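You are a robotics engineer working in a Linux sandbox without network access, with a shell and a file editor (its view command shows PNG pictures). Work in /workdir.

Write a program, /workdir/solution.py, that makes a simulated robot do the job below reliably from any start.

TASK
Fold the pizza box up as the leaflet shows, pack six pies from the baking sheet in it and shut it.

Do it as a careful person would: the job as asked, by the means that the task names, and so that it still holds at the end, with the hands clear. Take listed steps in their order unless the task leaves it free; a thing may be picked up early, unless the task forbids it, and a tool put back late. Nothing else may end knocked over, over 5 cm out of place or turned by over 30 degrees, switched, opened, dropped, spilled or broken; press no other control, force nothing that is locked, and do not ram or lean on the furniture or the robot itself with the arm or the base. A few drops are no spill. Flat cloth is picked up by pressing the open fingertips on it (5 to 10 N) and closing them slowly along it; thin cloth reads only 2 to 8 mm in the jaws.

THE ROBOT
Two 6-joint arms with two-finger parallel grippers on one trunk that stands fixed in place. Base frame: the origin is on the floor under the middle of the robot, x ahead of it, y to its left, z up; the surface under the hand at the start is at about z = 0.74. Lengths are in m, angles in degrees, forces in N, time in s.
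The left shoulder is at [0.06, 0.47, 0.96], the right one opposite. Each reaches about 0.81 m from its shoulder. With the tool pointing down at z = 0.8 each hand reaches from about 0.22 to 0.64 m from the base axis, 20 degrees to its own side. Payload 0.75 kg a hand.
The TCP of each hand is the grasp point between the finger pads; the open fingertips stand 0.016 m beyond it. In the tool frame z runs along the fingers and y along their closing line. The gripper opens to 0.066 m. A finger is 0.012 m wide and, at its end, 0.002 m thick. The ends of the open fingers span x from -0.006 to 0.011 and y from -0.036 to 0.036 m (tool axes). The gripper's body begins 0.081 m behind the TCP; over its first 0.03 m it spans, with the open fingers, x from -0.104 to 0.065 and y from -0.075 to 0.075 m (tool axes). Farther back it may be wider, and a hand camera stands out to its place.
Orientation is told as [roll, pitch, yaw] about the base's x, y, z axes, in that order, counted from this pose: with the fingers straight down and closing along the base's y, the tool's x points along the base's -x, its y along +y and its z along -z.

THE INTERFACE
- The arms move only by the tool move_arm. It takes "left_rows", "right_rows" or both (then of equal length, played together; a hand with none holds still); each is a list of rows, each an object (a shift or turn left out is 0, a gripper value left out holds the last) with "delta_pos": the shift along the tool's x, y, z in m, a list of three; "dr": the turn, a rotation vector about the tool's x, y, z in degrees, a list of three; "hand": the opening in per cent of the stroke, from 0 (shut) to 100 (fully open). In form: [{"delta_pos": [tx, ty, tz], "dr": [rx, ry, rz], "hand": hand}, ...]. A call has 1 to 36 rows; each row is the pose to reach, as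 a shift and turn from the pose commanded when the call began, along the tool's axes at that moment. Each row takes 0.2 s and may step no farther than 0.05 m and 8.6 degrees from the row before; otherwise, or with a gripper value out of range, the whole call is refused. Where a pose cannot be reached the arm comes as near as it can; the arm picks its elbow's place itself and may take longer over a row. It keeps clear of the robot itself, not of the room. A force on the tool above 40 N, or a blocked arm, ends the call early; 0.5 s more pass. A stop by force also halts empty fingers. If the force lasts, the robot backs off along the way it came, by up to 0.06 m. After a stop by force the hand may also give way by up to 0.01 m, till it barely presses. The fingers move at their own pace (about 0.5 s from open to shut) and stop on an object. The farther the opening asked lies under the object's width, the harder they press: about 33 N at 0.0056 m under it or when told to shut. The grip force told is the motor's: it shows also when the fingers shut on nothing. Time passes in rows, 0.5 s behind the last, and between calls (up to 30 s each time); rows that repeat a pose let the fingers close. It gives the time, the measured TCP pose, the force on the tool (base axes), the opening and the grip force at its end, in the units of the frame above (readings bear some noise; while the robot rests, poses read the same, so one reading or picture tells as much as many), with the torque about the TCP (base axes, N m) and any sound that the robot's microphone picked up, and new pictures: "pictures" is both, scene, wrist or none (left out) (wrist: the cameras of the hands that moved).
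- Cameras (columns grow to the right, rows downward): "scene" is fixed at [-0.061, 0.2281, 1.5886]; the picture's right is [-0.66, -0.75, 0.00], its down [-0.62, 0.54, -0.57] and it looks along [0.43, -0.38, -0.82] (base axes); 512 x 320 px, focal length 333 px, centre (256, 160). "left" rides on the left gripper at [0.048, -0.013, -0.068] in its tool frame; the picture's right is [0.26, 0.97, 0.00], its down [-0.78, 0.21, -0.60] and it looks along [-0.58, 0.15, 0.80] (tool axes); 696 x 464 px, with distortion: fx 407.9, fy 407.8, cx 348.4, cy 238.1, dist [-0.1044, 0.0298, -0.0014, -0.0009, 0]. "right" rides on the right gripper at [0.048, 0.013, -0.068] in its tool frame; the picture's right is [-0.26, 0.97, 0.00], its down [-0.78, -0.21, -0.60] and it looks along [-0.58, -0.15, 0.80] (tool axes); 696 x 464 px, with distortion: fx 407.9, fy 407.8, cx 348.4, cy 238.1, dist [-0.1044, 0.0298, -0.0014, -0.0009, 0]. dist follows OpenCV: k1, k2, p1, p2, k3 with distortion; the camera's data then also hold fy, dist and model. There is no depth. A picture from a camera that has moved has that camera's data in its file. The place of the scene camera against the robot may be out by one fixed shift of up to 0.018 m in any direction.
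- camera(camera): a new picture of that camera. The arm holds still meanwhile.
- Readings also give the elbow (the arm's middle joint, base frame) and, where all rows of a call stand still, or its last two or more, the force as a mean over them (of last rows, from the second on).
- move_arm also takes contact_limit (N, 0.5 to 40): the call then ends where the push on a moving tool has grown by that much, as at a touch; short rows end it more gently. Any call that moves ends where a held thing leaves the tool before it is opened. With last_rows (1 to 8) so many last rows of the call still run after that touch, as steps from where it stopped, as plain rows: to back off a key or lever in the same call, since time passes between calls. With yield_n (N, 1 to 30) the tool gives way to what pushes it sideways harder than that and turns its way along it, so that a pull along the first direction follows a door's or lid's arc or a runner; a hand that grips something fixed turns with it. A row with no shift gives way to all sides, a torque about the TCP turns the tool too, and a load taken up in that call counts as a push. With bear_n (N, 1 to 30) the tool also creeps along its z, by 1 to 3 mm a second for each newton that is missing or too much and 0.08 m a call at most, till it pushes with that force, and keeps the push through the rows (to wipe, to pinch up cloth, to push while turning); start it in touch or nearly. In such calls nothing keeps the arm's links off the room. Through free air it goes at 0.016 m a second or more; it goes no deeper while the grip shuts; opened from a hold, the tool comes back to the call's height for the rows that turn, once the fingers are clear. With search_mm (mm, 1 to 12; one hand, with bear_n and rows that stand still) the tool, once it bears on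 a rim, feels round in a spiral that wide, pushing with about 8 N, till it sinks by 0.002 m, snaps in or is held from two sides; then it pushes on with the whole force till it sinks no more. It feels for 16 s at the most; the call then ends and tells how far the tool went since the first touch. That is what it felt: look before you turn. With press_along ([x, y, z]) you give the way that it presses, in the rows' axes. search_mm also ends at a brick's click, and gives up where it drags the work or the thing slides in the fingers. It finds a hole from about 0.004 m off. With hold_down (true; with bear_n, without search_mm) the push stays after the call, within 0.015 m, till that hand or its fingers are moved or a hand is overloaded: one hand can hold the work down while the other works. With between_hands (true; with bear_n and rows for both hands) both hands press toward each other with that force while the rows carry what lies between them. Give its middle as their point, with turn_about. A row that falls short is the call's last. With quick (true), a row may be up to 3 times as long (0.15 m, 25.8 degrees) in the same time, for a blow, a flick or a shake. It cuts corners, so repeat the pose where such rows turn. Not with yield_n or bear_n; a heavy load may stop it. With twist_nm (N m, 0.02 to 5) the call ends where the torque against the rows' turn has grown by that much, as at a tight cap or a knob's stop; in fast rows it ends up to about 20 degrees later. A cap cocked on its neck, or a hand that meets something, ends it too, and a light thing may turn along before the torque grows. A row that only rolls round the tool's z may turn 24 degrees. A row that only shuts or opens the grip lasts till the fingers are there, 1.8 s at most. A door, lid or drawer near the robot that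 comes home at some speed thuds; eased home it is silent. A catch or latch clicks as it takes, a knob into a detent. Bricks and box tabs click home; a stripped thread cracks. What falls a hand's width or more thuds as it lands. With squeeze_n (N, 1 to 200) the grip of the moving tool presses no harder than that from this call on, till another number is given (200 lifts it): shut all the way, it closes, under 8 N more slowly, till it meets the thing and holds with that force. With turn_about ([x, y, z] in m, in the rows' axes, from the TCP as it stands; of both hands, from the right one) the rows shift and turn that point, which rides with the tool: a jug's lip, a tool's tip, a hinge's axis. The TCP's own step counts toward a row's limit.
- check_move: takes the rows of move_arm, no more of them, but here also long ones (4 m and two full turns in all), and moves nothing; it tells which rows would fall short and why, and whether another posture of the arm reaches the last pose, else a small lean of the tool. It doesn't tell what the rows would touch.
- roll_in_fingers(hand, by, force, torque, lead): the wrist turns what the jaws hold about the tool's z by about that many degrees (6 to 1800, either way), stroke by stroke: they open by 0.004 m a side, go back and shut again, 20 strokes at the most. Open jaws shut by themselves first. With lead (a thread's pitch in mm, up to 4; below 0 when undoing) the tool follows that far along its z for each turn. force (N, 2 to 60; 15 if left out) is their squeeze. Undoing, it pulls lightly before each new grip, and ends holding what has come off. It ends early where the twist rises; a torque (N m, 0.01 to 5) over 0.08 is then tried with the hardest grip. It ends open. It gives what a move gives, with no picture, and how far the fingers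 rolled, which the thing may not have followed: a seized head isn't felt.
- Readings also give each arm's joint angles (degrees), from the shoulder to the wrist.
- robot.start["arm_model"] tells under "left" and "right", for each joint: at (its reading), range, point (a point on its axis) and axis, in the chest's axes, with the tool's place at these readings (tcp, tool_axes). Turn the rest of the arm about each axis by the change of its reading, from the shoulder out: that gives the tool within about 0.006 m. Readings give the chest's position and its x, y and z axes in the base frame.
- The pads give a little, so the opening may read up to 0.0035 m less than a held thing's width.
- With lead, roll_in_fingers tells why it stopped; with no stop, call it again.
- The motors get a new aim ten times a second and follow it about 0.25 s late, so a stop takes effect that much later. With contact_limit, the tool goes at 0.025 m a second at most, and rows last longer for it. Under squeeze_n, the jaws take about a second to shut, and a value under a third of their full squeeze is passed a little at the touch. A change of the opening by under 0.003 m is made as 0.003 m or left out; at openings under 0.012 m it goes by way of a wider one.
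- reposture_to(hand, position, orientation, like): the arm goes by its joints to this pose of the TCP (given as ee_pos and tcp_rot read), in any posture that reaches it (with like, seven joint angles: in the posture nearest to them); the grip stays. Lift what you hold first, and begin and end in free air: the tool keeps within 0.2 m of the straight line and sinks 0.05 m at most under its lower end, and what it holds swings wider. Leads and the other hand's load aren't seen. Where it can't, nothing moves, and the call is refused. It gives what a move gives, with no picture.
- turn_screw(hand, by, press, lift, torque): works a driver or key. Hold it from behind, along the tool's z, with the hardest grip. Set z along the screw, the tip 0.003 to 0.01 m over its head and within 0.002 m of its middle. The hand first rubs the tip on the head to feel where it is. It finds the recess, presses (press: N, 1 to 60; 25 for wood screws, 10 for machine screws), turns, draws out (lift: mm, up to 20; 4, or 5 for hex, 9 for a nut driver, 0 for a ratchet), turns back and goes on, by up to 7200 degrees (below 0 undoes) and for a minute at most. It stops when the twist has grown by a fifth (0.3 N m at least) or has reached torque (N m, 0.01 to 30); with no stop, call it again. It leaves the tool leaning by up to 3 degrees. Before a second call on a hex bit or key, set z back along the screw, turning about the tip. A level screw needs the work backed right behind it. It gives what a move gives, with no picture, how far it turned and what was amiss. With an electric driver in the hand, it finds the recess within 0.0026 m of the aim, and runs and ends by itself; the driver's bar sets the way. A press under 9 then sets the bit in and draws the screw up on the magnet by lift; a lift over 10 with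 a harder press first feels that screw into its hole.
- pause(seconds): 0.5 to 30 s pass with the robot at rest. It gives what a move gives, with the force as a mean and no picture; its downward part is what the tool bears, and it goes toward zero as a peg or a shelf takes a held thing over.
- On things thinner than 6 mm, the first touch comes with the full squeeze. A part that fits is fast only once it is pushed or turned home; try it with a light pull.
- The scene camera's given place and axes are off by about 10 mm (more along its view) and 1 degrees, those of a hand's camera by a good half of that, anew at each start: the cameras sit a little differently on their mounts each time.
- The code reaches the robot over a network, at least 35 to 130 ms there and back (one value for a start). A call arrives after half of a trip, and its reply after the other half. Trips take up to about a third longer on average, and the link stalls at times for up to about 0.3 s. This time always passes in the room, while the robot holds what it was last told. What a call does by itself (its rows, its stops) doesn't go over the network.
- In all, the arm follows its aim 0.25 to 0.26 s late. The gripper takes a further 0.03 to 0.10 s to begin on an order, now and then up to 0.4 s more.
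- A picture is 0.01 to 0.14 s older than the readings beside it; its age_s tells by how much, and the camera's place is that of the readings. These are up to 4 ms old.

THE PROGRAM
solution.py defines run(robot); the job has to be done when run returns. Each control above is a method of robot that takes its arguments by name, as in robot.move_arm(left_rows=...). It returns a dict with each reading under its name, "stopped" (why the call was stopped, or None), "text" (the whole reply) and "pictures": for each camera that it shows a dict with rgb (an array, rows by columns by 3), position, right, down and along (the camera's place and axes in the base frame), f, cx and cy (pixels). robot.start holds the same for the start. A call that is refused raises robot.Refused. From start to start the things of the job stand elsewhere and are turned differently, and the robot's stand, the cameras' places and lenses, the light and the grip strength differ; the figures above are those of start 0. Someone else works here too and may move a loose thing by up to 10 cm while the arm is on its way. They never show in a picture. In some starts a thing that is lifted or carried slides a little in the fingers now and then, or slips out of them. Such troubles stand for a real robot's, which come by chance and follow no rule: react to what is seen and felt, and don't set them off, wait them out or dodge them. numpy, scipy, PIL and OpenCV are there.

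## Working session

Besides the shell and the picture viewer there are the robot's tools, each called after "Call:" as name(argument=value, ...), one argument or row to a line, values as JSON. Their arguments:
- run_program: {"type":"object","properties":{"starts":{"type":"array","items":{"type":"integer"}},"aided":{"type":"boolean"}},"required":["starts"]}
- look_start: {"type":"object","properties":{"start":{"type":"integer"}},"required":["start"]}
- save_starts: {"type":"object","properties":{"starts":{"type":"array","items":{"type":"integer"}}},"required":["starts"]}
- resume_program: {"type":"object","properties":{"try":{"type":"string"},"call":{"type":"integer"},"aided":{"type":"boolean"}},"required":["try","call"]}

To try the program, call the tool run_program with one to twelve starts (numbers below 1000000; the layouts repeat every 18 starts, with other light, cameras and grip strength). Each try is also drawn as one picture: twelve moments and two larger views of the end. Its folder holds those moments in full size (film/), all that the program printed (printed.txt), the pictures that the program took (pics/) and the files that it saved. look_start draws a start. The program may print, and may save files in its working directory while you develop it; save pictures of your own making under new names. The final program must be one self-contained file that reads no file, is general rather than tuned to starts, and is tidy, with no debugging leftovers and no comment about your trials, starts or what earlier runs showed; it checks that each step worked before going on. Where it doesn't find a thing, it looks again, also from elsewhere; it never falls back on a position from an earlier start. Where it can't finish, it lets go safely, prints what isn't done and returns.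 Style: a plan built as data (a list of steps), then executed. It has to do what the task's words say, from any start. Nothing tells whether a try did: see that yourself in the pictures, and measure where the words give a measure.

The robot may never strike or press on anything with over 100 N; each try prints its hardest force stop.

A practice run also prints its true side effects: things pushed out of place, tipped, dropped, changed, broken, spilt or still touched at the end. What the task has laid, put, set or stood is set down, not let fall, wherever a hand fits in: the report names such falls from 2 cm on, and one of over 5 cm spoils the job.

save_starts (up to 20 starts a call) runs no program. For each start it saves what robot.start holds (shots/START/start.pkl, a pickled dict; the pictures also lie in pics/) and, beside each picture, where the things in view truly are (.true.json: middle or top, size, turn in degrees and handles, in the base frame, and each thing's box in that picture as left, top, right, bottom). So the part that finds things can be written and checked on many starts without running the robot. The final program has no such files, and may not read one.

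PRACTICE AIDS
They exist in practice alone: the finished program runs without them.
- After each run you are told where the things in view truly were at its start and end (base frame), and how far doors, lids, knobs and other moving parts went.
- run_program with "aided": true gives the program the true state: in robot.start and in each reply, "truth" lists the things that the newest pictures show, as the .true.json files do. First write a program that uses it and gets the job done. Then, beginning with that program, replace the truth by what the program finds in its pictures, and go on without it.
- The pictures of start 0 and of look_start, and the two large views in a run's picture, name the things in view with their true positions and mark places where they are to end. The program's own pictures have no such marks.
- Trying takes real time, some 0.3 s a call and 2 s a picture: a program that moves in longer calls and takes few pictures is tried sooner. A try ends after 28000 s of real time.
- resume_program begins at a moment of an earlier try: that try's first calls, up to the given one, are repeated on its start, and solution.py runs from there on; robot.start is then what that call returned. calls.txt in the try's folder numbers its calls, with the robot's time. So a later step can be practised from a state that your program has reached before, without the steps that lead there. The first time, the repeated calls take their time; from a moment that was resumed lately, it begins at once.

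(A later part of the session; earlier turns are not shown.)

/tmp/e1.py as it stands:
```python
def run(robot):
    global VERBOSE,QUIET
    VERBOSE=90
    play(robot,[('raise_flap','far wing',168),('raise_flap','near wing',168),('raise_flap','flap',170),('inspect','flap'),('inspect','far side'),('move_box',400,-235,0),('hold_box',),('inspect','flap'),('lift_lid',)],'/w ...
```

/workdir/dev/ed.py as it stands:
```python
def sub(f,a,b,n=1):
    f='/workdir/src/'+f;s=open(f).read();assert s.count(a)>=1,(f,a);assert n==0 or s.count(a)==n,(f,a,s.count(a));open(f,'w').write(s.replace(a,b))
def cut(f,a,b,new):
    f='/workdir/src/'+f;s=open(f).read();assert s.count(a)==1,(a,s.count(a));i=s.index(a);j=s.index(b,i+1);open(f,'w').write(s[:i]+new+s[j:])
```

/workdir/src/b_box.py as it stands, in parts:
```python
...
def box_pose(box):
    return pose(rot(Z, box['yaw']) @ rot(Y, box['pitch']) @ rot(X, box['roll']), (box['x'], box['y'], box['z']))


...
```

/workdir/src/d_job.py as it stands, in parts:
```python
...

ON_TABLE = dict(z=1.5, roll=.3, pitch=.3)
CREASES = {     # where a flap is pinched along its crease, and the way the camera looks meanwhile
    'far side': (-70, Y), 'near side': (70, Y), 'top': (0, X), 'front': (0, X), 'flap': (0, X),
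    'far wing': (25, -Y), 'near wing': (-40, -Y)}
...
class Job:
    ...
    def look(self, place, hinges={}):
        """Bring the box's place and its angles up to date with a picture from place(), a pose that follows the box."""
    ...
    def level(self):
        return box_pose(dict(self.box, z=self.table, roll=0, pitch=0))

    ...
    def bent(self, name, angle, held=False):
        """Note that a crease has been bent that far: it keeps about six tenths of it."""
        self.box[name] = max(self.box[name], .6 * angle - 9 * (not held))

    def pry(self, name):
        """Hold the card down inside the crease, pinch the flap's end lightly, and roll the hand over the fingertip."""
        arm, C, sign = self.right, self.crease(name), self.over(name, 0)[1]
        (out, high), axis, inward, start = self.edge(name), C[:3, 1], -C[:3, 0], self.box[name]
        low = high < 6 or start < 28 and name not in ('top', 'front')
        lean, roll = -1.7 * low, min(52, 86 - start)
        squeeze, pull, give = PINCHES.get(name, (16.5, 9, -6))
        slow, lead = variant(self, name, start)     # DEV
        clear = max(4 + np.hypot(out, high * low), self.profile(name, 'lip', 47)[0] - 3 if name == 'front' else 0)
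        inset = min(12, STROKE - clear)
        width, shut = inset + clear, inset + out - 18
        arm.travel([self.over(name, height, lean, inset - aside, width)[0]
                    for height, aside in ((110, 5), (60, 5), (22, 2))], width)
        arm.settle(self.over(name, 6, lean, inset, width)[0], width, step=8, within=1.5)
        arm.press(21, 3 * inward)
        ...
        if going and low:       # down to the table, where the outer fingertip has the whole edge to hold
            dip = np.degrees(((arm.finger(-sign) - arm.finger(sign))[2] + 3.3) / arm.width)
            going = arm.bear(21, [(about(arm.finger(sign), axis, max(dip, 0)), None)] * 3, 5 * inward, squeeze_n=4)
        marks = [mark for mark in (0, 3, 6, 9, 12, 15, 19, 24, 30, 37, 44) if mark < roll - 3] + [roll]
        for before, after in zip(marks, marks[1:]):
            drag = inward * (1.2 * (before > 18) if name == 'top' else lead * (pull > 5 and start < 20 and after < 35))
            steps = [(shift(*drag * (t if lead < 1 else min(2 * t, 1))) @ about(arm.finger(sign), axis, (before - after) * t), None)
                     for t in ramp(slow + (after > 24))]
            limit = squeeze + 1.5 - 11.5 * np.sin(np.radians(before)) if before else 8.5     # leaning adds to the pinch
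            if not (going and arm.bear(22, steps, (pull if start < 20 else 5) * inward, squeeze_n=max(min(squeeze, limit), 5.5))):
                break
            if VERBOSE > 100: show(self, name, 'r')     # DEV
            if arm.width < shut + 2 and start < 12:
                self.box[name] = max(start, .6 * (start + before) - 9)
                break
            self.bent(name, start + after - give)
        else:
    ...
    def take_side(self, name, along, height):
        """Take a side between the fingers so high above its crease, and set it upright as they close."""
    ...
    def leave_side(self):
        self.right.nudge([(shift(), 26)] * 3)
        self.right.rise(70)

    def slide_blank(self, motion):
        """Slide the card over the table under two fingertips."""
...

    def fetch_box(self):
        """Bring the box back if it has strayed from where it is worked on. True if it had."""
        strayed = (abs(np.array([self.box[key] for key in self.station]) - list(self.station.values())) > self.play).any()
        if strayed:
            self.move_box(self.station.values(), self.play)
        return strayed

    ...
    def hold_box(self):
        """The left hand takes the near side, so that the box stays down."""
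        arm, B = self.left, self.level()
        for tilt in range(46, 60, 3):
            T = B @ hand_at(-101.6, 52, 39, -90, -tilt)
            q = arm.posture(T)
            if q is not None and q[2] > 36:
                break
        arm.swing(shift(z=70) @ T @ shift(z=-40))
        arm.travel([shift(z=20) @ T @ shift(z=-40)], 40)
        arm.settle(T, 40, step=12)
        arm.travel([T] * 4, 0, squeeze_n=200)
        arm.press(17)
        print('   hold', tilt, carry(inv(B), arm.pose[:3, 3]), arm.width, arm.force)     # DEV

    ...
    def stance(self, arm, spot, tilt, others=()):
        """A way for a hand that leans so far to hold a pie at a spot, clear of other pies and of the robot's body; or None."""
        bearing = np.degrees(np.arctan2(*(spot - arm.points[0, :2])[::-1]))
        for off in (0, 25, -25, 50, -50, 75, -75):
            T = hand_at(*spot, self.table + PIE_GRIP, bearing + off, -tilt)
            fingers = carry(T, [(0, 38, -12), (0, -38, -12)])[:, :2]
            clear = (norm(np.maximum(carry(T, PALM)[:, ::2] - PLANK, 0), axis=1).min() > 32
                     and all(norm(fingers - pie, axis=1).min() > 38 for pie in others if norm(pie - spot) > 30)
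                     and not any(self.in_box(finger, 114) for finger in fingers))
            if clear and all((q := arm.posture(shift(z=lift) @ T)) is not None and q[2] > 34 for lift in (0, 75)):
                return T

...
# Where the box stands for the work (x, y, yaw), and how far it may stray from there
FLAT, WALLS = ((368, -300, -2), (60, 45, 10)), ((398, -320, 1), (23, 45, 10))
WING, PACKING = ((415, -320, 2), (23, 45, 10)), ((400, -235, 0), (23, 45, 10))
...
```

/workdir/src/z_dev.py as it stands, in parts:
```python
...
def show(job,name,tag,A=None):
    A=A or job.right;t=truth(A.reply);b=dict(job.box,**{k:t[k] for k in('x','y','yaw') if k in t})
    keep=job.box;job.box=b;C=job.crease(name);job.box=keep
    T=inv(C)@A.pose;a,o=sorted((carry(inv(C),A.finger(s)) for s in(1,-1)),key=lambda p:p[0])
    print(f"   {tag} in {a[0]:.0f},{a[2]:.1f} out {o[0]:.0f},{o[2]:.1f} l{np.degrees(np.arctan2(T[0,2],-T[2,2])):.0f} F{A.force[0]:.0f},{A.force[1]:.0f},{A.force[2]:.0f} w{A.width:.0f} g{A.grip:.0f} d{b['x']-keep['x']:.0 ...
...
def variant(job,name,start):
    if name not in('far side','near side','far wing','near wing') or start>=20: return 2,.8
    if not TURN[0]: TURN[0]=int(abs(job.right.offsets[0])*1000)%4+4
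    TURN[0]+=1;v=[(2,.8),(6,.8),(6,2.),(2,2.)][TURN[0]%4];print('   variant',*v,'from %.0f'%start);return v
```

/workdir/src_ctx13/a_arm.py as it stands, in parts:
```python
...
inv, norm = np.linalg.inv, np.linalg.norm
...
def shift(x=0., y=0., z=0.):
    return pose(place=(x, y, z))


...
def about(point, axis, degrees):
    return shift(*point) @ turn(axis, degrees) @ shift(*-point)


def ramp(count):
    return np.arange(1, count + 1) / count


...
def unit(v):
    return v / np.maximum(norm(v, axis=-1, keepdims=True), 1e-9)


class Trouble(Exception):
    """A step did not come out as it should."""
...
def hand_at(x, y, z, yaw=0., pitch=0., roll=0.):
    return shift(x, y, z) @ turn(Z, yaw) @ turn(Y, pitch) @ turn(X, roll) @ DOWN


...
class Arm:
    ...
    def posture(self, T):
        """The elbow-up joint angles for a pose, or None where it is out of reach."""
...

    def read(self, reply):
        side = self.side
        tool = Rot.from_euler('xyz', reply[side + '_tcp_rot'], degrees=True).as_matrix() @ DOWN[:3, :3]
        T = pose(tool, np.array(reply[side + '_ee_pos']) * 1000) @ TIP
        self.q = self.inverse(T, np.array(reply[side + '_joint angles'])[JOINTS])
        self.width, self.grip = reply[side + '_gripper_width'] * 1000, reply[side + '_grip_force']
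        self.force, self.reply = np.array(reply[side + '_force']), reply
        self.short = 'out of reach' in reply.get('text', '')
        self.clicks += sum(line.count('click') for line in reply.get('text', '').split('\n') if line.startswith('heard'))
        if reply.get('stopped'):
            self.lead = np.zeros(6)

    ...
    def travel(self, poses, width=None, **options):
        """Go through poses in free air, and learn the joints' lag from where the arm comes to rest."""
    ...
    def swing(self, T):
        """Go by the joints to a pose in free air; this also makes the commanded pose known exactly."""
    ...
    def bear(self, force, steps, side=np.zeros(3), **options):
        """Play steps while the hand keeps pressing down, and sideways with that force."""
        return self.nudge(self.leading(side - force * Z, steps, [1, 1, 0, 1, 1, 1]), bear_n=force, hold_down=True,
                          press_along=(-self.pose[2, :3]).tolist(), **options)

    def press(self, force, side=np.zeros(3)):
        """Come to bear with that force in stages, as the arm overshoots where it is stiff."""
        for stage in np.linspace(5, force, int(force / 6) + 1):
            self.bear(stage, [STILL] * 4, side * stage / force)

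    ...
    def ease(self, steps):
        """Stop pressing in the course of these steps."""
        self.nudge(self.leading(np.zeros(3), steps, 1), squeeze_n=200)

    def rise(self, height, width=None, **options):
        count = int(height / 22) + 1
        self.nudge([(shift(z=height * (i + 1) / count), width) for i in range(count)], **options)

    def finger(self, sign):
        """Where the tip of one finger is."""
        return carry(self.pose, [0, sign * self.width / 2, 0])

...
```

```bash
cd /workdir; cat src/z_dev.py; cat dev/ed.py; cat build.sh; cat exp/e1.py; sed -n 1,40p src/c_cal.py; diff src_ctx13/d_job.py src/d_job.py | head -150
```

```text
# ---- development only
import pickle, time
np.set_printoptions(suppress=True,linewidth=200,precision=1)
NAMES={'left side':'far side','right side':'near side','left front ear':'far front ear','right front ear':'near front ear','left back ear':'far back ear','right back ear':'near back ear','front wall':'front','wall top':'top','inner wall':'lip','back wall':'back','lid':'lid','lid flap':'flap','left lid wing':'far wing','right lid wing':'near wing'}
def truth(r):
    o={}
    for t in r.get('truth',[]):
        if t['name']=='pizza box': o.update(x=t['centre'][0]*1000,y=t['centre'][1]*1000,z=t['centre'][2]*1000-1.5,yaw=t['yaw']%360-180,tilt=t['tilt'])
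        elif 'now' in t: o[NAMES[t['name'][10:]]]=t['now']
    return o
SHOTS=[]
_shoot=Arm.shoot
def _logged(s,*a):
    shot=_shoot(s,*a)
    pickle.dump(dict(reply=s.reply,side=s.side,offsets=s.offsets,mount=s.mount,white=s.white,box=dict(JOB[0].box) if JOB and JOB[0].box else None),open('shot%03d.pkl'%len(SHOTS),'wb'));SHOTS.append(0)
    return shot
Arm.shoot=_logged
import builtins
def print(*a,**k):
    with open('out.txt','a') as o: builtins.print(*a,file=o,**k)
JOB=[];VERBOSE=0;QUIET=0;WATCH=[]
def report(job,view,box,share,hinges):
    t=truth(view.arm.reply)
    d=np.array([box[k]-t[k] for k in('x','y','z','yaw')]) if 'x' in t else ''
    if not QUIET or share<.5: print(f" look{len(SHOTS)-1} sh{share:.2f} ov{view.overlap(box):.2f} at {box['x']:.0f},{box['y']:.0f},{box['yaw']:.0f} err{d}",*[f"{k}={box[k]:.0f}/{t.get(k)}" for k in hinges])
def show(job,name,tag,A=None):
    A=A or job.right;t=truth(A.reply);b=dict(job.box,**{k:t[k] for k in('x','y','yaw') if k in t})
    keep=job.box;job.box=b;C=job.crease(name);job.box=keep
    T=inv(C)@A.pose;a,o=sorted((carry(inv(C),A.finger(s)) for s in(1,-1)),key=lambda p:p[0])
    print(f"   {tag} in {a[0]:.0f},{a[2]:.1f} out {o[0]:.0f},{o[2]:.1f} l{np.degrees(np.arctan2(T[0,2],-T[2,2])):.0f} F{A.force[0]:.0f},{A.force[1]:.0f},{A.force[2]:.0f} w{A.width:.0f} g{A.grip:.0f} d{b['x']-keep['x']:.0f},{b['y']-keep['y']:.0f},{t.get('yaw',0)-keep['yaw']:.0f} {'t%.0f '%t['tilt'] if t.get('tilt') else ''}a{t.get(name)}",*[f"{k}={t.get(k)}" for k in WATCH],(A.reply['stopped'] or '')[30:60])
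class Counted:
    def __init__(s,robot,n): s.robot,s.n,s.start,s.Refused=robot,n,robot.start,robot.Refused
    def __getattr__(s,k):
        def f(**a):
            s.n+=1;r=getattr(s.robot,k)(**a)
            known=('t:','left_','right_','chest','stops so far','left joints allow','right joints allow')
            notes=[l for l in r['text'].split('\n') if l and not l.startswith(known)]
            with open('log.pkl','ab') as o: pickle.dump(dict(n=s.n,call=k,args=a,notes=notes,reply={k:v for k,v in r.items() if k not in('pictures',)},cmd={A.side:A.command for A in (JOB[0].left,JOB[0].right)} if JOB else None),o)
            if notes and VERBOSE and notes!=['taken']: print('   #',s.n,' | '.join(notes)[:VERBOSE])
            return r
        return f
def play(robot,plan,state=None):
    d=pickle.load(open(state,'rb')) if state else {'n':0}
    if state:
        robot.start.setdefault('arm_model',d['start']['arm_model']);robot.start['pictures']=d['start']['pictures']
    R=Counted(robot,d['n']);job=Job(R);JOB.append(job)
    if state:
        job.__dict__.update(d['job'])
        for A in (job.left,job.right): A.__dict__.update(d[A.side])
    for step,*args in plan:
        print('==',step if isinstance(step,str) else step.__name__,*args,'@',R.n,time.strftime('%H:%M'))
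        f=(lambda *a:job.do(step,*a)) if isinstance(step,str) else lambda *a:step(job,*a)
        try: f(*args)
        except (Trouble,robot.Refused) as e: print('TROUBLE',e);builtins.print('TROUBLE',e,R.n);break
        pickle.dump(dict(n=R.n,start=d.get('start',robot.start),job={k:v for k,v in job.__dict__.items() if k not in('robot','left','right')},
            **{A.side:{k:v for k,v in A.__dict__.items() if k!='robot'} for A in(job.left,job.right)}),open(f'state{R.n}.pkl','wb'))
    print('== end @',R.n)
def watch(job,*a): WATCH[:]=a

def known(job,*names):
    """take the box from the truth"""
    job.right.shoot(job.right.width);t=truth(job.right.reply)
    job.box.update({k:t[k] for k in ('yaw',)+names if k in t},x=t['x']+1.5,y=t['y']+3)
    print('   known',{k:round(v) for k,v in t.items()})
def lidshow(job,tag,A=None):
    A=A or job.right;t=truth(job.robot.camera(camera='scene'));t.update(truth(A.reply))
    print('  ',tag,'tip',carry(inv(job.level()),A.pose[:3,3]).round(),'F',A.force.round(),f'w{A.width:.0f}',*[f'{k}={t[k]:.0f}' for k in('x','y','yaw','tilt','back','lid','flap','far wing','near wing') if k in t],(A.reply['stopped'] or '')[30:60])
def pieshow(job,A,pies):
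    T=np.array([t['centre'] for t in A.reply.get('truth',[]) if t['name']=='pie']).reshape(-1,3)*1000
    if isinstance(pies,str):
        p=A.pose[:3,3];d=(T[norm(T-p,axis=1).argmin()]-p).round(1) if len(T) else ''
        print('   ',pies,A.side,p.round(),f'w{A.width:.1f} g{A.grip:.1f}',d,(A.reply['stopped'] or '')[30:60])
    else: print('    pies',*[(str((p-T[norm(T[:,:2]-p,axis=1).argmin(),:2]).round()) if len(T) else str(p.round())) for p in pies])
TURN=[0]
def variant(job,name,start):
    if name not in('far side','near side','far wing','near wing') or start>=20: return 2,.8
    if not TURN[0]: TURN[0]=int(abs(job.right.offsets[0])*1000)%4+4
    TURN[0]+=1;v=[(2,.8),(6,.8),(6,2.),(2,2.)][TURN[0]%4];print('   variant',*v,'from %.0f'%start);return v
def sub(f,a,b,n=1):
    f='/workdir/src/'+f;s=open(f).read();assert s.count(a)>=1,(f,a);assert n==0 or s.count(a)==n,(f,a,s.count(a));open(f,'w').write(s.replace(a,b))
def cut(f,a,b,new):
    f='/workdir/src/'+f;s=open(f).read();assert s.count(a)==1,(a,s.count(a));i=s.index(a);j=s.index(b,i+1);open(f,'w').write(s[:i]+new+s[j:])
#!/bin/sh
# build.sh [experiment.py] : solution.py with the development helpers
cd /workdir; cat src/[a-y]_*.py src/z_dev.py "$@" > solution.py; python3 -c "import ast;ast.parse(open('solution.py').read())"
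def run(robot):
    global VERBOSE,QUIET
    VERBOSE=70
    play(robot,PLAN)


# ------------------------------------------------------------------ calibration

PARK = {'left': hand_at(300, 330, 980), 'right': hand_at(300, -420, 1080)}
ASIDE = dict(PARK, right=hand_at(300, -620, 980))       # out of the other camera's sight
SURVEY = {'right': [(320, -330, 1050, 90, 30, -20), (280, -545, 970, 100, -10, -30), (360, -585, 950, 105, -10, -20),
                    (370, -150, 1020, -20, 30, 5), (340, -130, 1010, -20, -10, -20), (300, -130, 975, -85, 15, 25),
                    (315, -130, 940, -90, -5, 20)],
          'left': [(345, 20, 1000, -125, 20, 25), (335, 150, 905, -95, -10, 25), (275, -45, 960, -95, 5, 30),
                   (395, 140, 935, -75, 0, -35), (340, 85, 905, -50, -30, -35), (355, 50, 1060, 0, 30, -35)]}
LOOSE = dict(x=25, y=25, z=12, roll=2.5, pitch=2.5, yaw=4)


def finger_lines(width):
    """Points on the edges that outline the fingers for their camera, and a second point along each edge."""
    points = [(start + (end - start) * t, start + (end - start) * (t + .01))
              for low, high in zip(finger_corners(width, 0), finger_corners(width, 26))
              for start, end, ts in ((low[0], high[0], np.linspace(.08, 1, 10)), (low[3], high[3], np.linspace(.08, .7, 8)),
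                                     (low[0], low[2], np.linspace(.2, 1, 6)))
              for t in ts]
    return np.array(points).transpose(1, 0, 2)


def finger_misses(view, mount, pixels, normals):
    return ((view.pixels(carry(inv(mount), finger_lines(view.width)[0])) - pixels) * normals).sum(1)


def find_fingers(views):
    """Set the camera's mount by the fingers' outline, and give that outline: pixels and normals."""
    view, arm = views[0], views[0].arm
    grey = np.mean([v.grey for v in views], 0)
    points, ahead = finger_lines(view.width)
    inside = np.repeat([[-3.5, s * (view.width / 2 + 3), -12] for s in (1, -1)], len(points) // 2, 0)

    def outline(mount):
        pixels, further, inner = (view.pixels(carry(inv(mount), p)) for p in (points, ahead, inside))
        normals = unit(further - pixels)[:, ::-1] * [1, -1]
        return pixels, normals * np.sign(((pixels - inner) * normals).sum(1))[:, None]

6d5
< STRAY = dict(x=23, y=45, yaw=10)
8c7
<     'far side': (60, Y), 'near side': (70, Y), 'top': (0, X), 'front': (0, X), 'flap': (0, X),
---
>     'far side': (-70, Y), 'near side': (70, Y), 'top': (0, X), 'front': (0, X), 'flap': (0, X),
48,49c47
<         self.box = self.table = self.station = self.grasp = None
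<         self.slips = dict.fromkeys(CREASES, 0)
---
>         self.box = self.table = self.station = self.play = self.grasp = None
63c61
<                 arm.swing(PARK[arm.side])
---
>                 arm.swing(ASIDE[arm.side])
81c79
<         return share, dict(box, **{name: max(box[name], 0.) for name in hinges if 'ear' not in name})
---
>         return share, dict(box, **{name: max(box[name], 0.) for name in hinges if not name.endswith(' ear')})
93c91,92
<             self.find_box(hinges)
---
>             if self.find_box(hinges) > .7 and sought:
>                 return view
97c96
<         """Seek the box all round its last place, with pictures from high up."""
---
>         """Seek the box all round its last place, with pictures from high up. Gives the share of its lines that fit."""
107a107
>         return share
146c146
<         inset = 70 if self.box[name] > 65 and name != 'top' else 7
---
>         inset = 105 if self.box[name] > 65 and name != 'top' else 7
160c160
<         squeeze *= 1 + .12 * min(self.slips[name], 2)
---
>         slow, lead = variant(self, name, start)     # DEV
175,176c175,177
<             drag = inward * (1.2 * (before > 18) if name == 'top' else .8 * (pull > 5 and start < 20 and after < 35))
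<             steps = [(shift(*drag * t) @ about(arm.finger(sign), axis, (before - after) * t), None) for t in ramp(2 + (after > 24))]
---
>             drag = inward * (1.2 * (before > 18) if name == 'top' else lead * (pull > 5 and start < 20 and after < 35))
>             steps = [(shift(*drag * (t if lead < 1 else min(2 * t, 1))) @ about(arm.finger(sign), axis, (before - after) * t), None)
>                      for t in ramp(slow + (after > 24))]
182d182
<                 self.slips[name] += 1
196c196
<         arm.bear(10, [(shift(*-2 * sign * arm.pose[:3, 1]), arm.width + 3.5)] * 4, squeeze_n=200)
---
>         arm.bear(10, [(shift(*-2 * sign * arm.pose[:3, 1]), arm.width + 3.5)] * 4)
269,271c269,285
<     def move_box(self, x, y, yaw):
<         """Take the box by its far side and set it at that place, unless it stands there."""
<         self.station = dict(x=x, y=y, yaw=yaw)
---
>     def slide_blank(self, motion):
>         """Slide the card over the table under two fingertips."""
>         arm, spot = self.right, self.level() @ hand_at(-20, -60, 0, 90)
>         arm.swing(shift(z=90) @ spot)
>         arm.travel([shift(z=height) @ spot for height in (40, 6)], STROKE, step=12)
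>         arm.press(12)
>         far, turned = apart(spot, motion @ spot)
>         count = int(np.clip(max(far / 5, turned), 4, 36))
>         pull = 5 * unit((motion @ spot - spot)[:3, 3])
>         arm.bear(12, [(between(spot, motion @ spot, t) @ inv(spot), None) for t in ramp(count)], pull)
>         show(self, 'far side', 'slide')     # DEV
>         arm.ease([(shift(z=12 * t), None) for t in ramp(3)])
>         arm.rise(90)
> 
>     def move_box(self, place, play):
>         """Set the box at that place, unless it stands there; by its far side once that is up."""
>         self.station, self.play = dict(zip(('x', 'y', 'yaw'), place)), play
273c287
<             self.inspect('far side')
---
>             self.look(lambda: self.level() @ hand_at(50, -60, 125, 90))
276c290,291
<             if far < 12 and turned < 3.5:
---
>             flat = max(self.box['far side'], self.box['near side']) < 70
>             if far < 12 + 10 * flat and turned < 3.5 + 3 * flat:
278,279c293,298
<             self.take_side('far side', -40, 25)
<             self.right.travel([motion @ self.right.pose], step=15, angle=3)
---
>             if flat:
>                 self.slide_blank(motion)
>             else:
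>                 self.take_side('far side', -40, 25)
>                 self.right.travel([motion @ self.right.pose], step=15, angle=3)
>                 self.leave_side()
281d299
<             self.leave_side()
286,288c304
<         if self.station is None:
<             return self.fetch_blank()
<         strayed = any(abs(self.box[key] - self.station[key]) > limit for key, limit in STRAY.items())
---
>         strayed = (abs(np.array([self.box[key] for key in self.station]) - list(self.station.values())) > self.play).any()
290c306
<             self.move_box(**self.station)
---
>             self.move_box(self.station.values(), self.play)
293,310d308
<     def fetch_blank(self):
<         """Slide the flat blank nearer under two fingertips if its far side is hard to reach. True if it was."""
<         arm = self.right
<         for slid in range(3):
<             q = arm.posture(self.over('far side', 125)[0])
<             if q is not None and q[2] > 48:
<                 return slid > 0
<             spot = self.level() @ hand_at(-30, -70, 0, 90)
<             way = np.array([min(420 - self.box['x'], 0), min(-260 - self.box['y'], 0), 0])
<             arm.swing(shift(z=90) @ spot)
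<             arm.travel([shift(z=height) @ spot for height in (40, 6)], STROKE, step=12)
<             arm.press(14)
<             arm.bear(14, [(shift(*way * t), None) for t in ramp(30)])
<             arm.ease([(shift(z=12 * t), None) for t in ramp(3)])
<             arm.rise(90)
<             self.find_box({})
<         raise Trouble('the blank does not slide into reach')
< 
364c362
<                 if height < 44:
---
>                 if height < 47:
383a382,383
>             if arm.width < 4.5:
>                 break
397c397,398
<         arm.nudge([(shift(*-20 * t * C[:3, 0]), 32 + 34 * t) for t in ramp(5)])
---
>         arm.nudge([(shift(*-20 * t * C[:3, 0]), 32 + 34 * t) for t in ramp(5)], squeeze_n=200)
>         self.box.update(front=48, top=75, lip=35)
399a401,405
>     def close_front(self):
>         self.raise_flap('front', 50)
>         self.roll_over()
>         self.lock_front()
> 
444,446c450,452
<         arm.travel([arm.goal] * 3, 24, squeeze_n=200)
<         arm.travel([shift(z=50) @ arm.goal @ shift(z=-75)], step=10)
<         arm.rise(60)
---
>         arm.travel([arm.goal] * 3, 32, squeeze_n=200)
>         arm.travel([shift(z=10) @ arm.goal @ shift(z=-85)], step=10)
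>         arm.rise(90)
474a481
```

```bash
cd /workdir; python3 - <<'E'
import sys; sys.path.insert(0,'dev')
from ed import *
f='d_job.py'
sub(f,"PINCHES.get(name, (16.5, 9, -6))","PINCHES.get(name, (20.5, 9, -6))")
sub(f,"        slow, lead = variant(self, name, start)     # DEV\n","")
cut(f,"            drag = inward * (1.2 *","            limit = squeeze",
"""            drag = inward * (1.2 * (before > 18) if name == 'top' else .8 * (pull > 5 and start < 20 and after < 35))
            steps = [(shift(*drag * t) @ about(arm.finger(sign), axis, (before - after) * t), None) for t in ramp(2 + (after > 24))]
""")
cut(f,"    def slide_blank(self, motion):","    def fetch_box(self):",
'''    def slide_blank(self, way, spin):
        """Slide the flat card over the table under the fingertips, set where the pull also turns it the right way."""
        arm, aside = self.right, way @ self.level()[:3, 0]
        ahead = np.clip(-BLANK_GYRATION ** 2 * np.radians(spin) * aside / (aside ** 2 + 100), 0, 175)
        for share in (1, .75, .5, .25, 0):
            spot = self.level() @ hand_at(30, BLANK_MIDDLE + ahead * share, 0, 90)
            if arm.reaches(spot) and arm.reaches(shift(z=90) @ spot):
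                break
        arm.swing(shift(z=90) @ spot)
        arm.travel([shift(z=height) @ spot for height in (40, 6)], 0, step=12)
        arm.press(12)
        arm.bear(12, [(shift(*way * t), None) for t in ramp(int(np.clip(norm(way) / 5, 4, 36)))], 5 * unit(way))
        show(self, 'far side', 'slide')     # DEV
        arm.ease([(shift(z=12 * t), None) for t in ramp(3)])
        arm.rise(90)

    def move_box(self, place, play):
        """Set the box at that place, unless it stands there; by its far side once that is up."""
        self.station, self.play = dict(zip(('x', 'y', 'yaw'), place)), play
        for _ in range(5):
            self.look(lambda: self.level() @ hand_at(50, -60, 125, 90))
            x, y, spin = (self.station[key] - self.box[key] for key in self.station)
            flat = max(self.box['far side'], self.box['near side']) < 70
            if np.hypot(x, y) < 22 if flat else np.hypot(x, y) < 12 and abs(spin) < 3.5:
                return
            if flat:
                self.slide_blank(np.array([x, y, 0]), spin)
                self.box.update(x=self.station['x'], y=self.station['y'])
            else:
                motion = box_pose(dict(self.box, **self.station)) @ inv(box_pose(self.box))
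                self.take_side('far side', -40, 25)
                self.right.travel([motion @ self.right.pose], step=15, angle=3)
                self.leave_side()
                self.box.update(self.station)
        raise Trouble('the box does not move to its place')

''')
sub(f,"FLAT, WALLS = ((368, -300, -2), (60, 45, 10))","FLAT, WALLS = ((368, -300, -2), (60, 45, 90))")
sub(f,"ON_TABLE = dict(z=1.5, roll=.3, pitch=.3)\n","ON_TABLE = dict(z=1.5, roll=.3, pitch=.3)\nBLANK_MIDDLE, BLANK_GYRATION = -90, 190     # of the flat card's area, along the box\n")
sub('a_arm.py',"    def read(self, reply):",'''    def reaches(self, T, bend=36):
        """Whether the arm gets to a pose with its elbow still bent."""
        q = self.posture(T)
        return q is not None and q[2] > bend

    def read(self, reply):''')
sub(f,"""            q = arm.posture(T)
            if q is not None and q[2] > 36:
                break
""","""            if arm.reaches(T):
                break
""")
sub(f,"if clear and all((q := arm.posture(shift(z=lift) @ T)) is not None and q[2] > 34 for lift in (0, 75)):","if clear and all(arm.reaches(shift(z=lift) @ T, 34) for lift in (0, 75)):")
s=open('src/z_dev.py').read(); s=s[:s.index('TURN=[0]')]; open('src/z_dev.py','w').write(s)
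E
cat dev/fake.py | head -70; grep -h "look\|slide" runs/078_start*/out.txt | head -60
```

```text
# kinematic stand-in: checks the code paths and the reach, with stored pictures
from lib import *
import sys
exec(open('/workdir/solution.py').read())
import os;os.makedirs('/tmp/fk',exist_ok=True);os.chdir('/tmp/fk')
class Robot:
    class Refused(Exception): pass
    def __init__(s):
        s.start=pickle.load(open('/workdir/shots/0/start.pkl','rb'));s.A={k:Arm(s,k) for k in('left','right')};s.r=dict(s.start,truth=[]);s.low=[]
    def put(s,side,T,w=None):
        A=s.A[side];q=A.inverse(T@TIP,A.q)
        if apart(A.forward(q),T@TIP)[0]>1 or (q<A.range[:,0]).any() or (q>A.range[:,1]).any() or q[2]<15: print('!! reach',side,T[:3,3],q)
        if abs(q-A.q).max()>25 and w!='j': print('!! jump',side,A.q,q)
        A.q=q;s.r=dict(s.r);s.r[side+'_ee_pos']=T[:3,3]/1000;s.r[side+'_tcp_rot']=Rot.from_matrix((T@DOWN)[:3,:3]).as_euler('xyz',degrees=True);s.r[side+'_joint angles']=np.insert(q,2,0)
        if w is not None and w!='j': s.r[side+'_gripper_width']=max(w*.00066,.002)
    def move_arm(s,**a):
        for side in s.A:
            rows=a.get(side+'_rows',[]);assert len(rows)<=36;T=s.A[side].forward(s.A[side].q)@inv(TIP);P=np.eye(4)
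            for r in rows:
                D=twist(np.r_[r['dr'],np.array(r['delta_pos'])*1000]);f,t=apart(P,D);assert f<50 and t<8.6,(f,t);P=D;s.put(side,T@D,r.get('hand'))
        return s.r
    def reposture_to(s,hand,position,orientation,like):
        s.A[hand].q=np.array(like)[JOINTS];s.put(hand,pose(Rot.from_euler('xyz',orientation,degrees=True).as_matrix(),np.array(position)*1000)@DOWN,'j');return s.r
    def pause(s,seconds): return s.r
    def camera(s,camera): return s.r
def survey(s): s.box=flat_box(468,-177,12);s.table=740
class V_:
    overlap=lambda s,b:0
def look(s,place,hinges={}): s.right.swing(place());return V_()
Robot.text=''
Job.survey=survey;Job.look=look;show=show if len(sys.argv)>1 else lambda *a:0
Job.find_box=lambda s,h:0;Job.pack=lambda s:0;Job.lock_front=lambda s:s.box.update(front=90,top=81,lip=98);lidshow=lambda *a:0
def raise_flap(s,n,rest,a=0):
    s.inspect(n);s.box[n]=13;s.pry(n);s.box[n]=60
    if a>100: s.overbend(n,a)
    s.fetch_box()
Job.raise_flap=raise_flap
if __name__=='__main__': run(Robot())
 look13 sh0.72 ov1.00 at 370,-273,-2 err[ 1.5  3.6 -0.5  0.3]
   slide in -159,4.2 out -93,2.8 l-1 F1,9,16 w66 g0 d-4,-21,-0 a0.0 
 look14 sh0.74 ov1.00 at 367,-295,-2 err[ 0.9  2.8 -0.2  0. ]
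 look15 sh0.61 ov0.98 at 367,-295,-2 err[1.  3.5 0.9 0. ] far side=0/0.0
 look16 sh0.59 ov0.98 at 359,-295,-2 err[0.8 4.8 0.4 0.3] far side=0/1.1
 look17 sh0.57 ov0.98 at 354,-296,-1 err[ 1.5  4.5  0.1 -0.3] far side=0/0.0
 look18 sh0.60 ov0.98 at 347,-298,-1 err[ 0.5  4.7 -0.8  0.2] far side=0/1.0
 look19 sh0.60 ov0.98 at 340,-299,-1 err[ 0.8  4.7 -0.3  0.1] far side=0/1.0
 look20 sh0.56 ov0.98 at 323,-301,-1 err[ 0.9  5.  -0.8 -0.3] far side=1/0.0
 look21 sh0.59 ov0.98 at 314,-303,-2 err[ 1.2  4.7 -1.1  0.5] far side=0/0.0
 look22 sh0.60 ov0.97 at 307,-306,-2 err[ 1.1  4.5 -0.3  0.3] far side=0/0.1
 look23 sh0.67 ov1.00 at 308,-307,-1 err[ 1.5  3.4 -1.1  0.6]
   slide in -152,2.8 out -86,2.8 l-0 F-11,-3,17 w66 g0 d54,9,-1 a0.1 
 look24 sh0.68 ov1.00 at 364,-295,-1 err[ 1.7  3.3 -1.4  0.7]
 look25 sh0.57 ov0.98 at 363,-293,-2 err[ 0.6  4.7 -0.5  0.3] far side=0/0.1
 look26 sh0.55 ov0.98 at 359,-294,-1 err[ 1.3  4.7 -0.7 -0.2] far side=0/0.6
 look27 sh0.60 ov0.98 at 352,-296,-1 err[ 0.9  5.  -0.9 -0.1] far side=0/1.5
 look28 sh0.59 ov0.98 at 338,-299,-1 err[ 1.2  4.8 -1.   0.2] far side=3/1.4
 look29 sh0.55 ov0.98 at 331,-300,-2 err[ 0.8  4.3 -0.9  0.5] far side=0/1.6
 look30 sh0.57 ov0.97 at 312,-305,-1 err[ 1.2  4.4 -0.5 -0.4] far side=27/24.5
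 look31 sh0.62 ov0.95 at 311,-306,-1 err[ 1.2  4.5  0.7 -0.1] far side=57/56.7
 look32 sh0.66 ov0.97 at 304,-305,0 err[ 1.   3.9 -0.2  0. ] far side=79/78.6
 look33 sh0.71 ov0.99 at 305,-306,0 err[ 1.7  3.1 -0.6  0.3]
 look34 sh0.73 ov1.00 at 366,-303,-1 err[ 1.6  3.4 -1.4  0.7]
 look35 sh0.60 ov0.97 at 365,-302,-1 err[ 1.3  4.3 -0.4  0.5] far side=79/78.6
 look36 sh0.60 ov0.97 at 352,-305,0 err[ 1.   3.8 -1.3 -0.6] far side=81/80.6
 look38 sh0.83 ov0.97 at 344,-310,1 err[1.4 1.4 0.3 0.4]
 look39 sh0.54 ov0.94 at 345,-307,1 err[ 2.2  3.7 -0.7  0.3] far side=93/92.8
 look40 sh0.66 ov0.98 at 345,-309,1 err[ 1.7  1.5 -0.3  0.4]
 look41 sh0.62 ov0.98 at 395,-320,1 err[-1.   2.4 -0.3  0.5]
 look42 sh0.54 ov0.98 at 397,-318,0 err[ 1.1  3.8 -0.7  0.5] near side=0/0.1
 look43 sh0.56 ov0.98 at 401,-317,0 err[ 0.5  4.1 -1.3  0.1] near side=0/1.0
 look44 sh0.54 ov0.97 at 404,-318,-0 err[ 1.2  3.4 -0.7 -0. ] near side=1/0.0
 look45 sh0.55 ov0.98 at 408,-317,-0 err[ 1.6  3.7 -0.6  0.5] near side=1/0.1
 look46 sh0.56 ov0.98 at 409,-317,-1 err[ 1.1  3.9 -1.   0.3] near side=1/0.1
 look47 sh0.57 ov0.98 at 414,-318,-1 err[ 1.1  4.4 -1.1 -0.2] near side=1/0.3
 look48 sh0.56 ov0.98 at 416,-318,-1 err[ 1.   4.2 -1.3 -0.4] near side=2/0.0
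 look49 sh0.56 ov0.98 at 418,-318,-2 err[ 1.1  4.4 -0.9  0.5] near side=3/2.0
 look50 sh0.56 ov0.98 at 426,-317,-2 err[ 1.1  3.3 -1.   0.5] near side=5/2.8
 look51 sh0.47 ov0.95 at 414,-317,-2 err[-10.9   3.4  -0.2   0.6]
 look53 sh0.83 ov0.96 at 426,-318,-2 err[1.2 1.6 0.4 0.6]
 look54 sh0.62 ov0.95 at 427,-318,-2 err[ 1.5  2.1 -0.2  0.6]
 look55 sh0.60 ov0.97 at 395,-319,1 err[ 0.2  2.9 -0.7  0.3]
 look56 sh0.58 ov0.98 at 395,-318,1 err[ 0.5  4.  -1.1  0.4] near side=3/2.8
 look57 sh0.55 ov0.99 at 413,-317,0 err[ 0.8  3.4 -0.6  0.4] near side=6/3.1
 look58 sh0.58 ov0.98 at 426,-314,-0 err[ 0.5  4.1 -0.2  0.6] near side=10/7.4
 look59 sh0.61 ov0.96 at 426,-315,-0 err[0.9 3.  0.5 0.5]
 look60 sh0.60 ov0.97 at 397,-318,2 err[ 2.   2.5 -0.6 -0.2]
 look61 sh0.64 ov0.99 at 397,-318,2 err[ 1.5  3.2 -0.4 -0.2] near side=10/7.4
 look62 sh0.60 ov0.99 at 404,-319,1 err[ 0.2  2.3 -0.4 -0. ] near side=31/27.1
 look63 sh0.91 ov0.98 at 404,-320,1 err[ 0.   1.  -0.4  0.1] far wing=0/0.1
 look64 sh0.88 ov0.97 at 408,-322,0 err[ 1.1  0.6 -1.2  0.4] far wing=13/13.4
 look65 sh0.88 ov0.97 at 392,-318,-1 err[-0.4  2.  -0.3  0.4] far wing=41/42.2
 look66 sh0.76 ov0.89 at 393,-318,-1 err[ 1.   2.4  0.8 -0.1]
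 look67 sh0.64 ov0.97 at 413,-318,2 err[-1.8  2.7 -0.7 -0.2]
 look68 sh0.68 ov0.85 at 416,-320,2 err[ 1.   1.1 -0.7 -0.2] near wing=0/0.2
 look69 sh0.71 ov0.86 at 419,-320,2 err[ 1.4  0.9 -0.6  0.5] near wing=1/3.2
 look70 sh0.74 ov0.89 at 423,-318,2 err[ 1.9  0.6 -0.8 -0.1] near wing=28/26.4
 look13 sh0.72 ov0.96 at 405,-310,-13 err[ 7.3  6.6 -1.7  1.2]
   slide in -153,4.3 out -88,2.9 l-1 F9,-3,12 w66 g0 d-33,-2,-0 a0.0 
```

```bash
cd /workdir; ./build.sh exp/e1.py; rm -f /tmp/fk/out.txt; cd dev; timeout 500 python3 fake.py; cut -c1-150 /tmp/fk/out.txt | tail -50; cd ..; cp -r src src_ctx14
```

```text
TROUBLE the lid does not stay down 576
== survey @ 0 22:12
== move_box (368, -300, -2) (60, 45, 90) @ 0 22:12
== raise_flap far side 87 153 @ 10 22:12
== move_box (398, -320, 1) (23, 45, 10) @ 56 22:12
== raise_flap near side 87 153 @ 64 22:12
== fold_ear far back ear in @ 112 22:12
== fold_ear near back ear in @ 132 22:12
== fold_ear far front ear in @ 152 22:12
== fold_ear near front ear in @ 168 22:12
== move_box (398, -320, 1) (23, 45, 10) @ 184 22:12
== raise_flap top 65 120 @ 185 22:12
== close_front @ 228 22:12
== move_box (398, -320, 1) (23, 45, 10) @ 277 22:12
== raise_flap far wing 95 168 @ 278 22:12
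== move_box (415, -320, 2) (23, 45, 10) @ 322 22:12
== raise_flap near wing 51 @ 330 22:12
== move_box (400, -235, 0) (23, 45, 10) @ 359 22:12
== raise_flap flap 97 173 @ 367 22:12
== fold_ear far back ear square @ 411 22:12
== fold_ear near back ear square @ 429 22:12
== move_box (400, -235, 0) (23, 45, 10) @ 446 22:12
== raise_back @ 447 22:12
   hold 46 [-110.    70.2   40.3] 2.0 [0.5 0.  0.3]
== pack @ 479 22:12
== move_box (400, -235, 0) (23, 45, 10) @ 479 22:12
== hold_box @ 480 22:12
   hold 46 [-110.6   70.5   38.9] 2.0 [0.5 0.  0.3]
== swing_lid @ 487 22:12
== free_box @ 500 22:12
== lower_lid @ 504 22:12
== press_lid @ 509 22:12
   again: the lid does not stay down
TROUBLE the lid does not stay down
== end @ 576
```

Call:
run_program(
  starts=[54,55,56,57,58,59,62,66,67,68,69,71],
  aided=true,
)

```text
start 54: the program ran to its end; ended at 2698 s after 1304 calls; force stops 8, the hardest at 43 N; side effects: none; picture: runs/079_start54/film.png
truly, at the start (base frame, m): pizza box middle [0.368, -0.277, 0.741], turned 178.0 degrees; pie middle [0.316, 0.184, 0.755], turned -74.0 degrees; pizza box inside top [0.368, -0.279, 0.743], turned 178.0 degrees; pie middle [0.413, 0.118, 0.755], turned 138.0 degrees; pie middle [0.479, 0.215, 0.755], turned -148.0 degrees; pie middle [0.331, 0.102, 0.755], turned 175.0 degrees; pie middle [0.494, 0.134, 0.755], turned 101.0 degrees; pie middle [0.397, 0.2, 0.755], turned -111.0 degrees; baking sheet middle [0.405, 0.159, 0.744], turned 101.0 degrees; pizza box wall top middle [0.374, -0.116, 0.741], turned to -0.0 degrees (shut 90.0, open 0.0); pizza box front wall middle [0.373, -0.145, 0.741], turned to -0.0 degrees (shut 90.0, open 0.0); pizza box inner wall middle [0.375, -0.088, 0.741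], turned to 0.0 degrees (shut 90.0, open 0.0); pizza box right front ear middle [0.246, -0.14, 0.741], turned to -0.0 degrees (shut 90.0, open 0.0); pizza box left front ear middle [0.5, -0.149, 0.741], turned to -0.0 degrees (shut 90.0, open 0.0); pizza box right side middle [0.241, -0.273, 0.741], turned to 0.0 degrees (shut 90.0, open 0.0); pizza box left side middle [0.495, -0.281, 0.741], turned to 0.0 degrees (shut 90.0, open 0.0)
truly, at the end (base frame, m): pizza box middle [0.469, -0.203, 0.741], turned -160.0 degrees; pie middle [0.433, -0.263, 0.754], turned 130.0 degrees; pizza box inside top [0.47, -0.204, 0.743], turned -160.0 degrees; pie middle [0.546, -0.221, 0.754], turned 87.0 degrees; pie middle [0.494, -0.26, 0.754], turned -124.0 degrees; pie middle [0.512, -0.142, 0.754], turned 42.0 degrees; pie middle [0.401, -0.184, 0.754], turned -170.0 degrees; pie middle [0.468, -0.186, 0.754], turned 143.0 degrees; pizza box right side middle [0.373, -0.237, 0.767], turned to 88.7 degrees (shut 90.0, open 0.0); baking sheet middle [0.405, 0.159, 0.744], turned 101.0 degrees; pizza box wall top middle [0.435, -0.105, 0.793], turned to 80.4 degrees (shut 90.0, open 0.0); pizza box right lid wing middle [0.434, -0.426, 0.863], turned to 58.0 degrees (shut 90.0, open 0.0); pizza box inner wall middle [0.436, -0.109, 0.769], turned to 98.6 degrees (shut 90.0, open 0.0); pizza box front wall middle [0.433, -0.102, 0.767], turned to 89.5 degrees (shut 90.0, open 0.0); pizza box right back ear middle [0.435, -0.328, 0.768], turned to 82.9 degrees (shut 90.0, open 0.0); pizza box lid flap middle [0.553, -0.439, 0.94], turned to 102.3 degrees (shut 90.0, open 0.0)
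truly, parts that move: pizza box wall top turns from 90 (shut) to 0 (open) degrees: -0 at the start, -0.1 to 124.6 on the way, 80.4 at the end; pizza box front wall turns from 90 (shut) to 0 (open) degrees: -0 at the start, -0.1 to 92.6 on the way, 89.5 at the end; pizza box inner wall turns from 90 (shut) to 0 (open) degrees: 0 at the start, -1.1 to 108.9 on the way, 98.6 at the end; pizza box right front ear turns from 90 (shut) to 0 (open) degrees: -0 at the start, -24 to 130.5 on the way, 89.6 at the end; pizza box left front ear turns from 90 (shut) to 0 (open) degrees: -0 at the start, -46.6 to 118.7 on the way, 89.9 at the end; pizza box right side turns from 90 (shut) to 0 (open) degrees: 0 at the start, 0 to 145.3 on the way, 88.7 at the end; pizza box left side turns from 90 (shut) to 0 (open) degrees: 0 at the start, 0 to 153 on the way, 88.6 at the end; pizza box back wall turns from 90 (shut) to 0 (open) degrees: -0 at the start, -0.2 to 84.2 on the way, 30.7 at the end
TROUBLE the box is not found 1304

start 55: the program ran to its end; ended at 1829 s after 946 calls; force stops 13, the hardest at 48 N; side effects: none; picture: runs/079_start55/film.png
truly, at the start (base frame, m): pizza box middle [0.398, -0.317, 0.741], turned 166.0 degrees; pie middle [0.398, 0.188, 0.755], turned 155.0 degrees; pizza box inside top [0.397, -0.318, 0.743], turned 166.0 degrees; pie middle [0.252, 0.074, 0.755], turned -20.0 degrees; pie middle [0.288, 0.149, 0.755], turned -57.0 degrees; pie middle [0.323, 0.224, 0.755], turned -94.0 degrees; pie middle [0.362, 0.113, 0.755], turned -168.0 degrees; pie middle [0.327, 0.038, 0.755], turned -131.0 degrees; pizza box front wall middle [0.429, -0.188, 0.741], turned to -0.0 degrees (shut 90.0, open 0.0); baking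 sheet middle [0.325, 0.131, 0.744], turned 155.0 degrees; pizza box wall top middle [0.436, -0.16, 0.741], turned to -0.0 degrees (shut 90.0, open 0.0); pizza box inner wall middle [0.443, -0.133, 0.741], turned to 0.0 degrees (shut 90.0, open 0.0); pizza box left front ear middle [0.553, -0.218, 0.741], turned to -0.0 degrees (shut 90.0, open 0.0); pizza box left side middle [0.521, -0.347, 0.741], turned to 0.0 degrees (shut 90.0, open 0.0); pizza box right front ear middle [0.306, -0.158, 0.741], turned to -0.0 degrees (shut 90.0, open 0.0); pizza box right side middle [0.274, -0.287, 0.741], turned to 0.0 degrees (shut 90.0, open 0.0)
truly, at the end (base frame, m): pizza box middle [0.405, -0.387, 0.742], turned -177.0 degrees; pie middle [0.398, 0.188, 0.755], turned 155.0 degrees; pizza box inside top [0.405, -0.389, 0.743], turned -177.0 degrees; pie middle [0.252, 0.074, 0.755], turned -20.0 degrees; pie middle [0.288, 0.149, 0.755], turned -57.0 degrees; pie middle [0.323, 0.224, 0.755], turned -94.0 degrees; pie middle [0.362, 0.113, 0.755], turned -168.0 degrees; pie middle [0.327, 0.038, 0.755], turned -131.0 degrees; pizza box inner wall middle [0.395, -0.231, 0.781], turned to 61.6 degrees (shut 90.0, open 0.0); pizza box wall top middle [0.395, -0.229, 0.755], turned to 26.6 degrees (shut 90.0, open 0.0); pizza box front wall middle [0.397, -0.256, 0.747], turned to 12.5 degrees (shut 90.0, open 0.0); pizza box right front ear middle [0.325, -0.282, 0.767], turned to 76.5 degrees (shut 90.0, open 0.0); pizza box left front ear middle [0.474, -0.268, 0.768], turned to 66.1 degrees (shut 90.0, open 0.0); pizza box right side middle [0.303, -0.394, 0.767], turned to 89.3 degrees (shut 90.0, open 0.0); pizza box left side middle [0.507, -0.381, 0.767], turned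 to 86.9 degrees (shut 90.0, open 0.0); pizza box right back ear middle [0.337, -0.504, 0.767], turned to 70.8 degrees (shut 90.0, open 0.0)
truly, parts that move: pizza box front wall turns from 90 (shut) to 0 (open) degrees: -0 at the start, -0.1 to 94.3 on the way, 12.5 at the end; pizza box wall top turns from 90 (shut) to 0 (open) degrees: -0 at the start, -0.2 to 60.5 on the way, 26.6 at the end; pizza box inner wall turns from 90 (shut) to 0 (open) degrees: 0 at the start, -0.2 to 131.9 on the way, 61.6 at the end; pizza box left front ear turns from 90 (shut) to 0 (open) degrees: -0 at the start, -25.6 to 113.1 on the way, 66.1 at the end; pizza box left side turns from 90 (shut) to 0 (open) degrees: 0 at the start, 0 to 145.4 on the way, 86.9 at the end; pizza box right front ear turns from 90 (shut) to 0 (open) degrees: -0 at the start, -41.9 to 129.5 on the way, 76.5 at the end; pizza box right side turns from 90 (shut) to 0 (open) degrees: 0 at the start, 0 to 150 on the way, 89.3 at the end; pizza box right back ear turns from 90 (shut) to 0 (open) degrees: 0 at the start, -41.9 to 121.9 on the way, 70.8 at the end
TROUBLE the tabs of the front wall have not clicked home 946

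start 56: the program ran to its end; ended at 2405 s after 1232 calls; force stops 2, the hardest at 45 N; side effects: none; picture: runs/079_start56/film.png
truly, at the start (base frame, m): pizza box middle [0.45, -0.35, 0.741], turned 167.0 degrees; pie middle [0.624, 0.153, 0.755], turned -25.0 degrees; pizza box inside top [0.449, -0.352, 0.743], turned 167.0 degrees; pie middle [0.46, 0.178, 0.755], turned -99.0 degrees; pie middle [0.447, 0.096, 0.755], turned 12.0 degrees; pie middle [0.542, 0.165, 0.755], turned -62.0 degrees; pie middle [0.611, 0.071, 0.755], turned 86.0 degrees; pie middle [0.529, 0.083, 0.755], turned 49.0 degrees; pizza box right front ear middle [0.356, -0.192, 0.741], turned to -0.0 degrees (shut 90.0, open 0.0); baking sheet middle [0.535, 0.124, 0.744], turned -99.0 degrees; pizza box wall top middle [0.486, -0.193, 0.741], turned to -0.0 degrees (shut 90.0, open 0.0); pizza box inner wall middle [0.493, -0.166, 0.741], turned to 0.0 degrees (shut 90.0, open 0.0); pizza box front wall middle [0.48, -0.221, 0.741], turned to -0.0 degrees (shut 90.0, open 0.0); pizza box right side middle [0.326, -0.321, 0.741], turned to 0.0 degrees (shut 90.0, open 0.0); pizza box left front ear middle [0.604, -0.25, 0.741], turned to -0.0 degrees (shut 90.0, open 0.0); pizza box right back ear middle [0.296, -0.45, 0.741], turned to 0.0 degrees (shut 90.0, open 0.0)
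truly, at the end (base frame, m): pizza box inside top [0.404, -0.228, 0.743], turned 179.0 degrees; pie middle [0.407, -0.204, 0.754], turned -113.0 degrees; pizza box back wall middle [0.403, -0.333, 0.767], turned to 90.4 degrees (shut 90.0, open 0.0); pizza box lid middle [0.404, -0.231, 0.789], turned to 91.6 degrees (shut 90.0, open 0.0); pizza box right side middle [0.302, -0.225, 0.767], turned to 89.4 degrees (shut 90.0, open 0.0); baking sheet middle [0.535, 0.124, 0.744], turned -99.0 degrees; pizza box left side middle [0.504, -0.227, 0.767], turned to 91.5 degrees (shut 90.0, open 0.0); pizza box inner wall middle [0.405, -0.126, 0.768], turned to 97.6 degrees (shut 90.0, open 0.0)
truly, parts that move: pizza box right front ear turns from 90 (shut) to 0 (open) degrees: -0 at the start, -55.8 to 131.2 on the way, 89.6 at the end; pizza box wall top turns from 90 (shut) to 0 (open) degrees: -0 at the start, -0.1 to 123.1 on the way, 81.5 at the end; pizza box inner wall turns from 90 (shut) to 0 (open) degrees: 0 at the start, -1 to 108.6 on the way, 97.6 at the end; pizza box front wall turns from 90 (shut) to 0 (open) degrees: -0 at the start, -0.1 to 90.8 on the way, 89.5 at the end; pizza box right side turns from 90 (shut) to 0 (open) degrees: 0 at the start, 0 to 153.5 on the way, 89.4 at the end; pizza box left front ear turns from 90 (shut) to 0 (open) degrees: -0 at the start, -58.6 to 122.7 on the way, 89.6 at the end; pizza box right back ear turns from 90 (shut) to 0 (open) degrees: 0 at the start, -55.8 to 140.1 on the way, 86.1 at the end; pizza box back wall turns from 90 (shut) to 0 (open) degrees: -0 at the start, -0.2 to 90.5 on the way, 90.4 at the end

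start 57: the program ran to its end; ended at 2395 s after 1220 calls; force stops 5, the hardest at 59 N; side effects: none; picture: runs/079_start57/film.png
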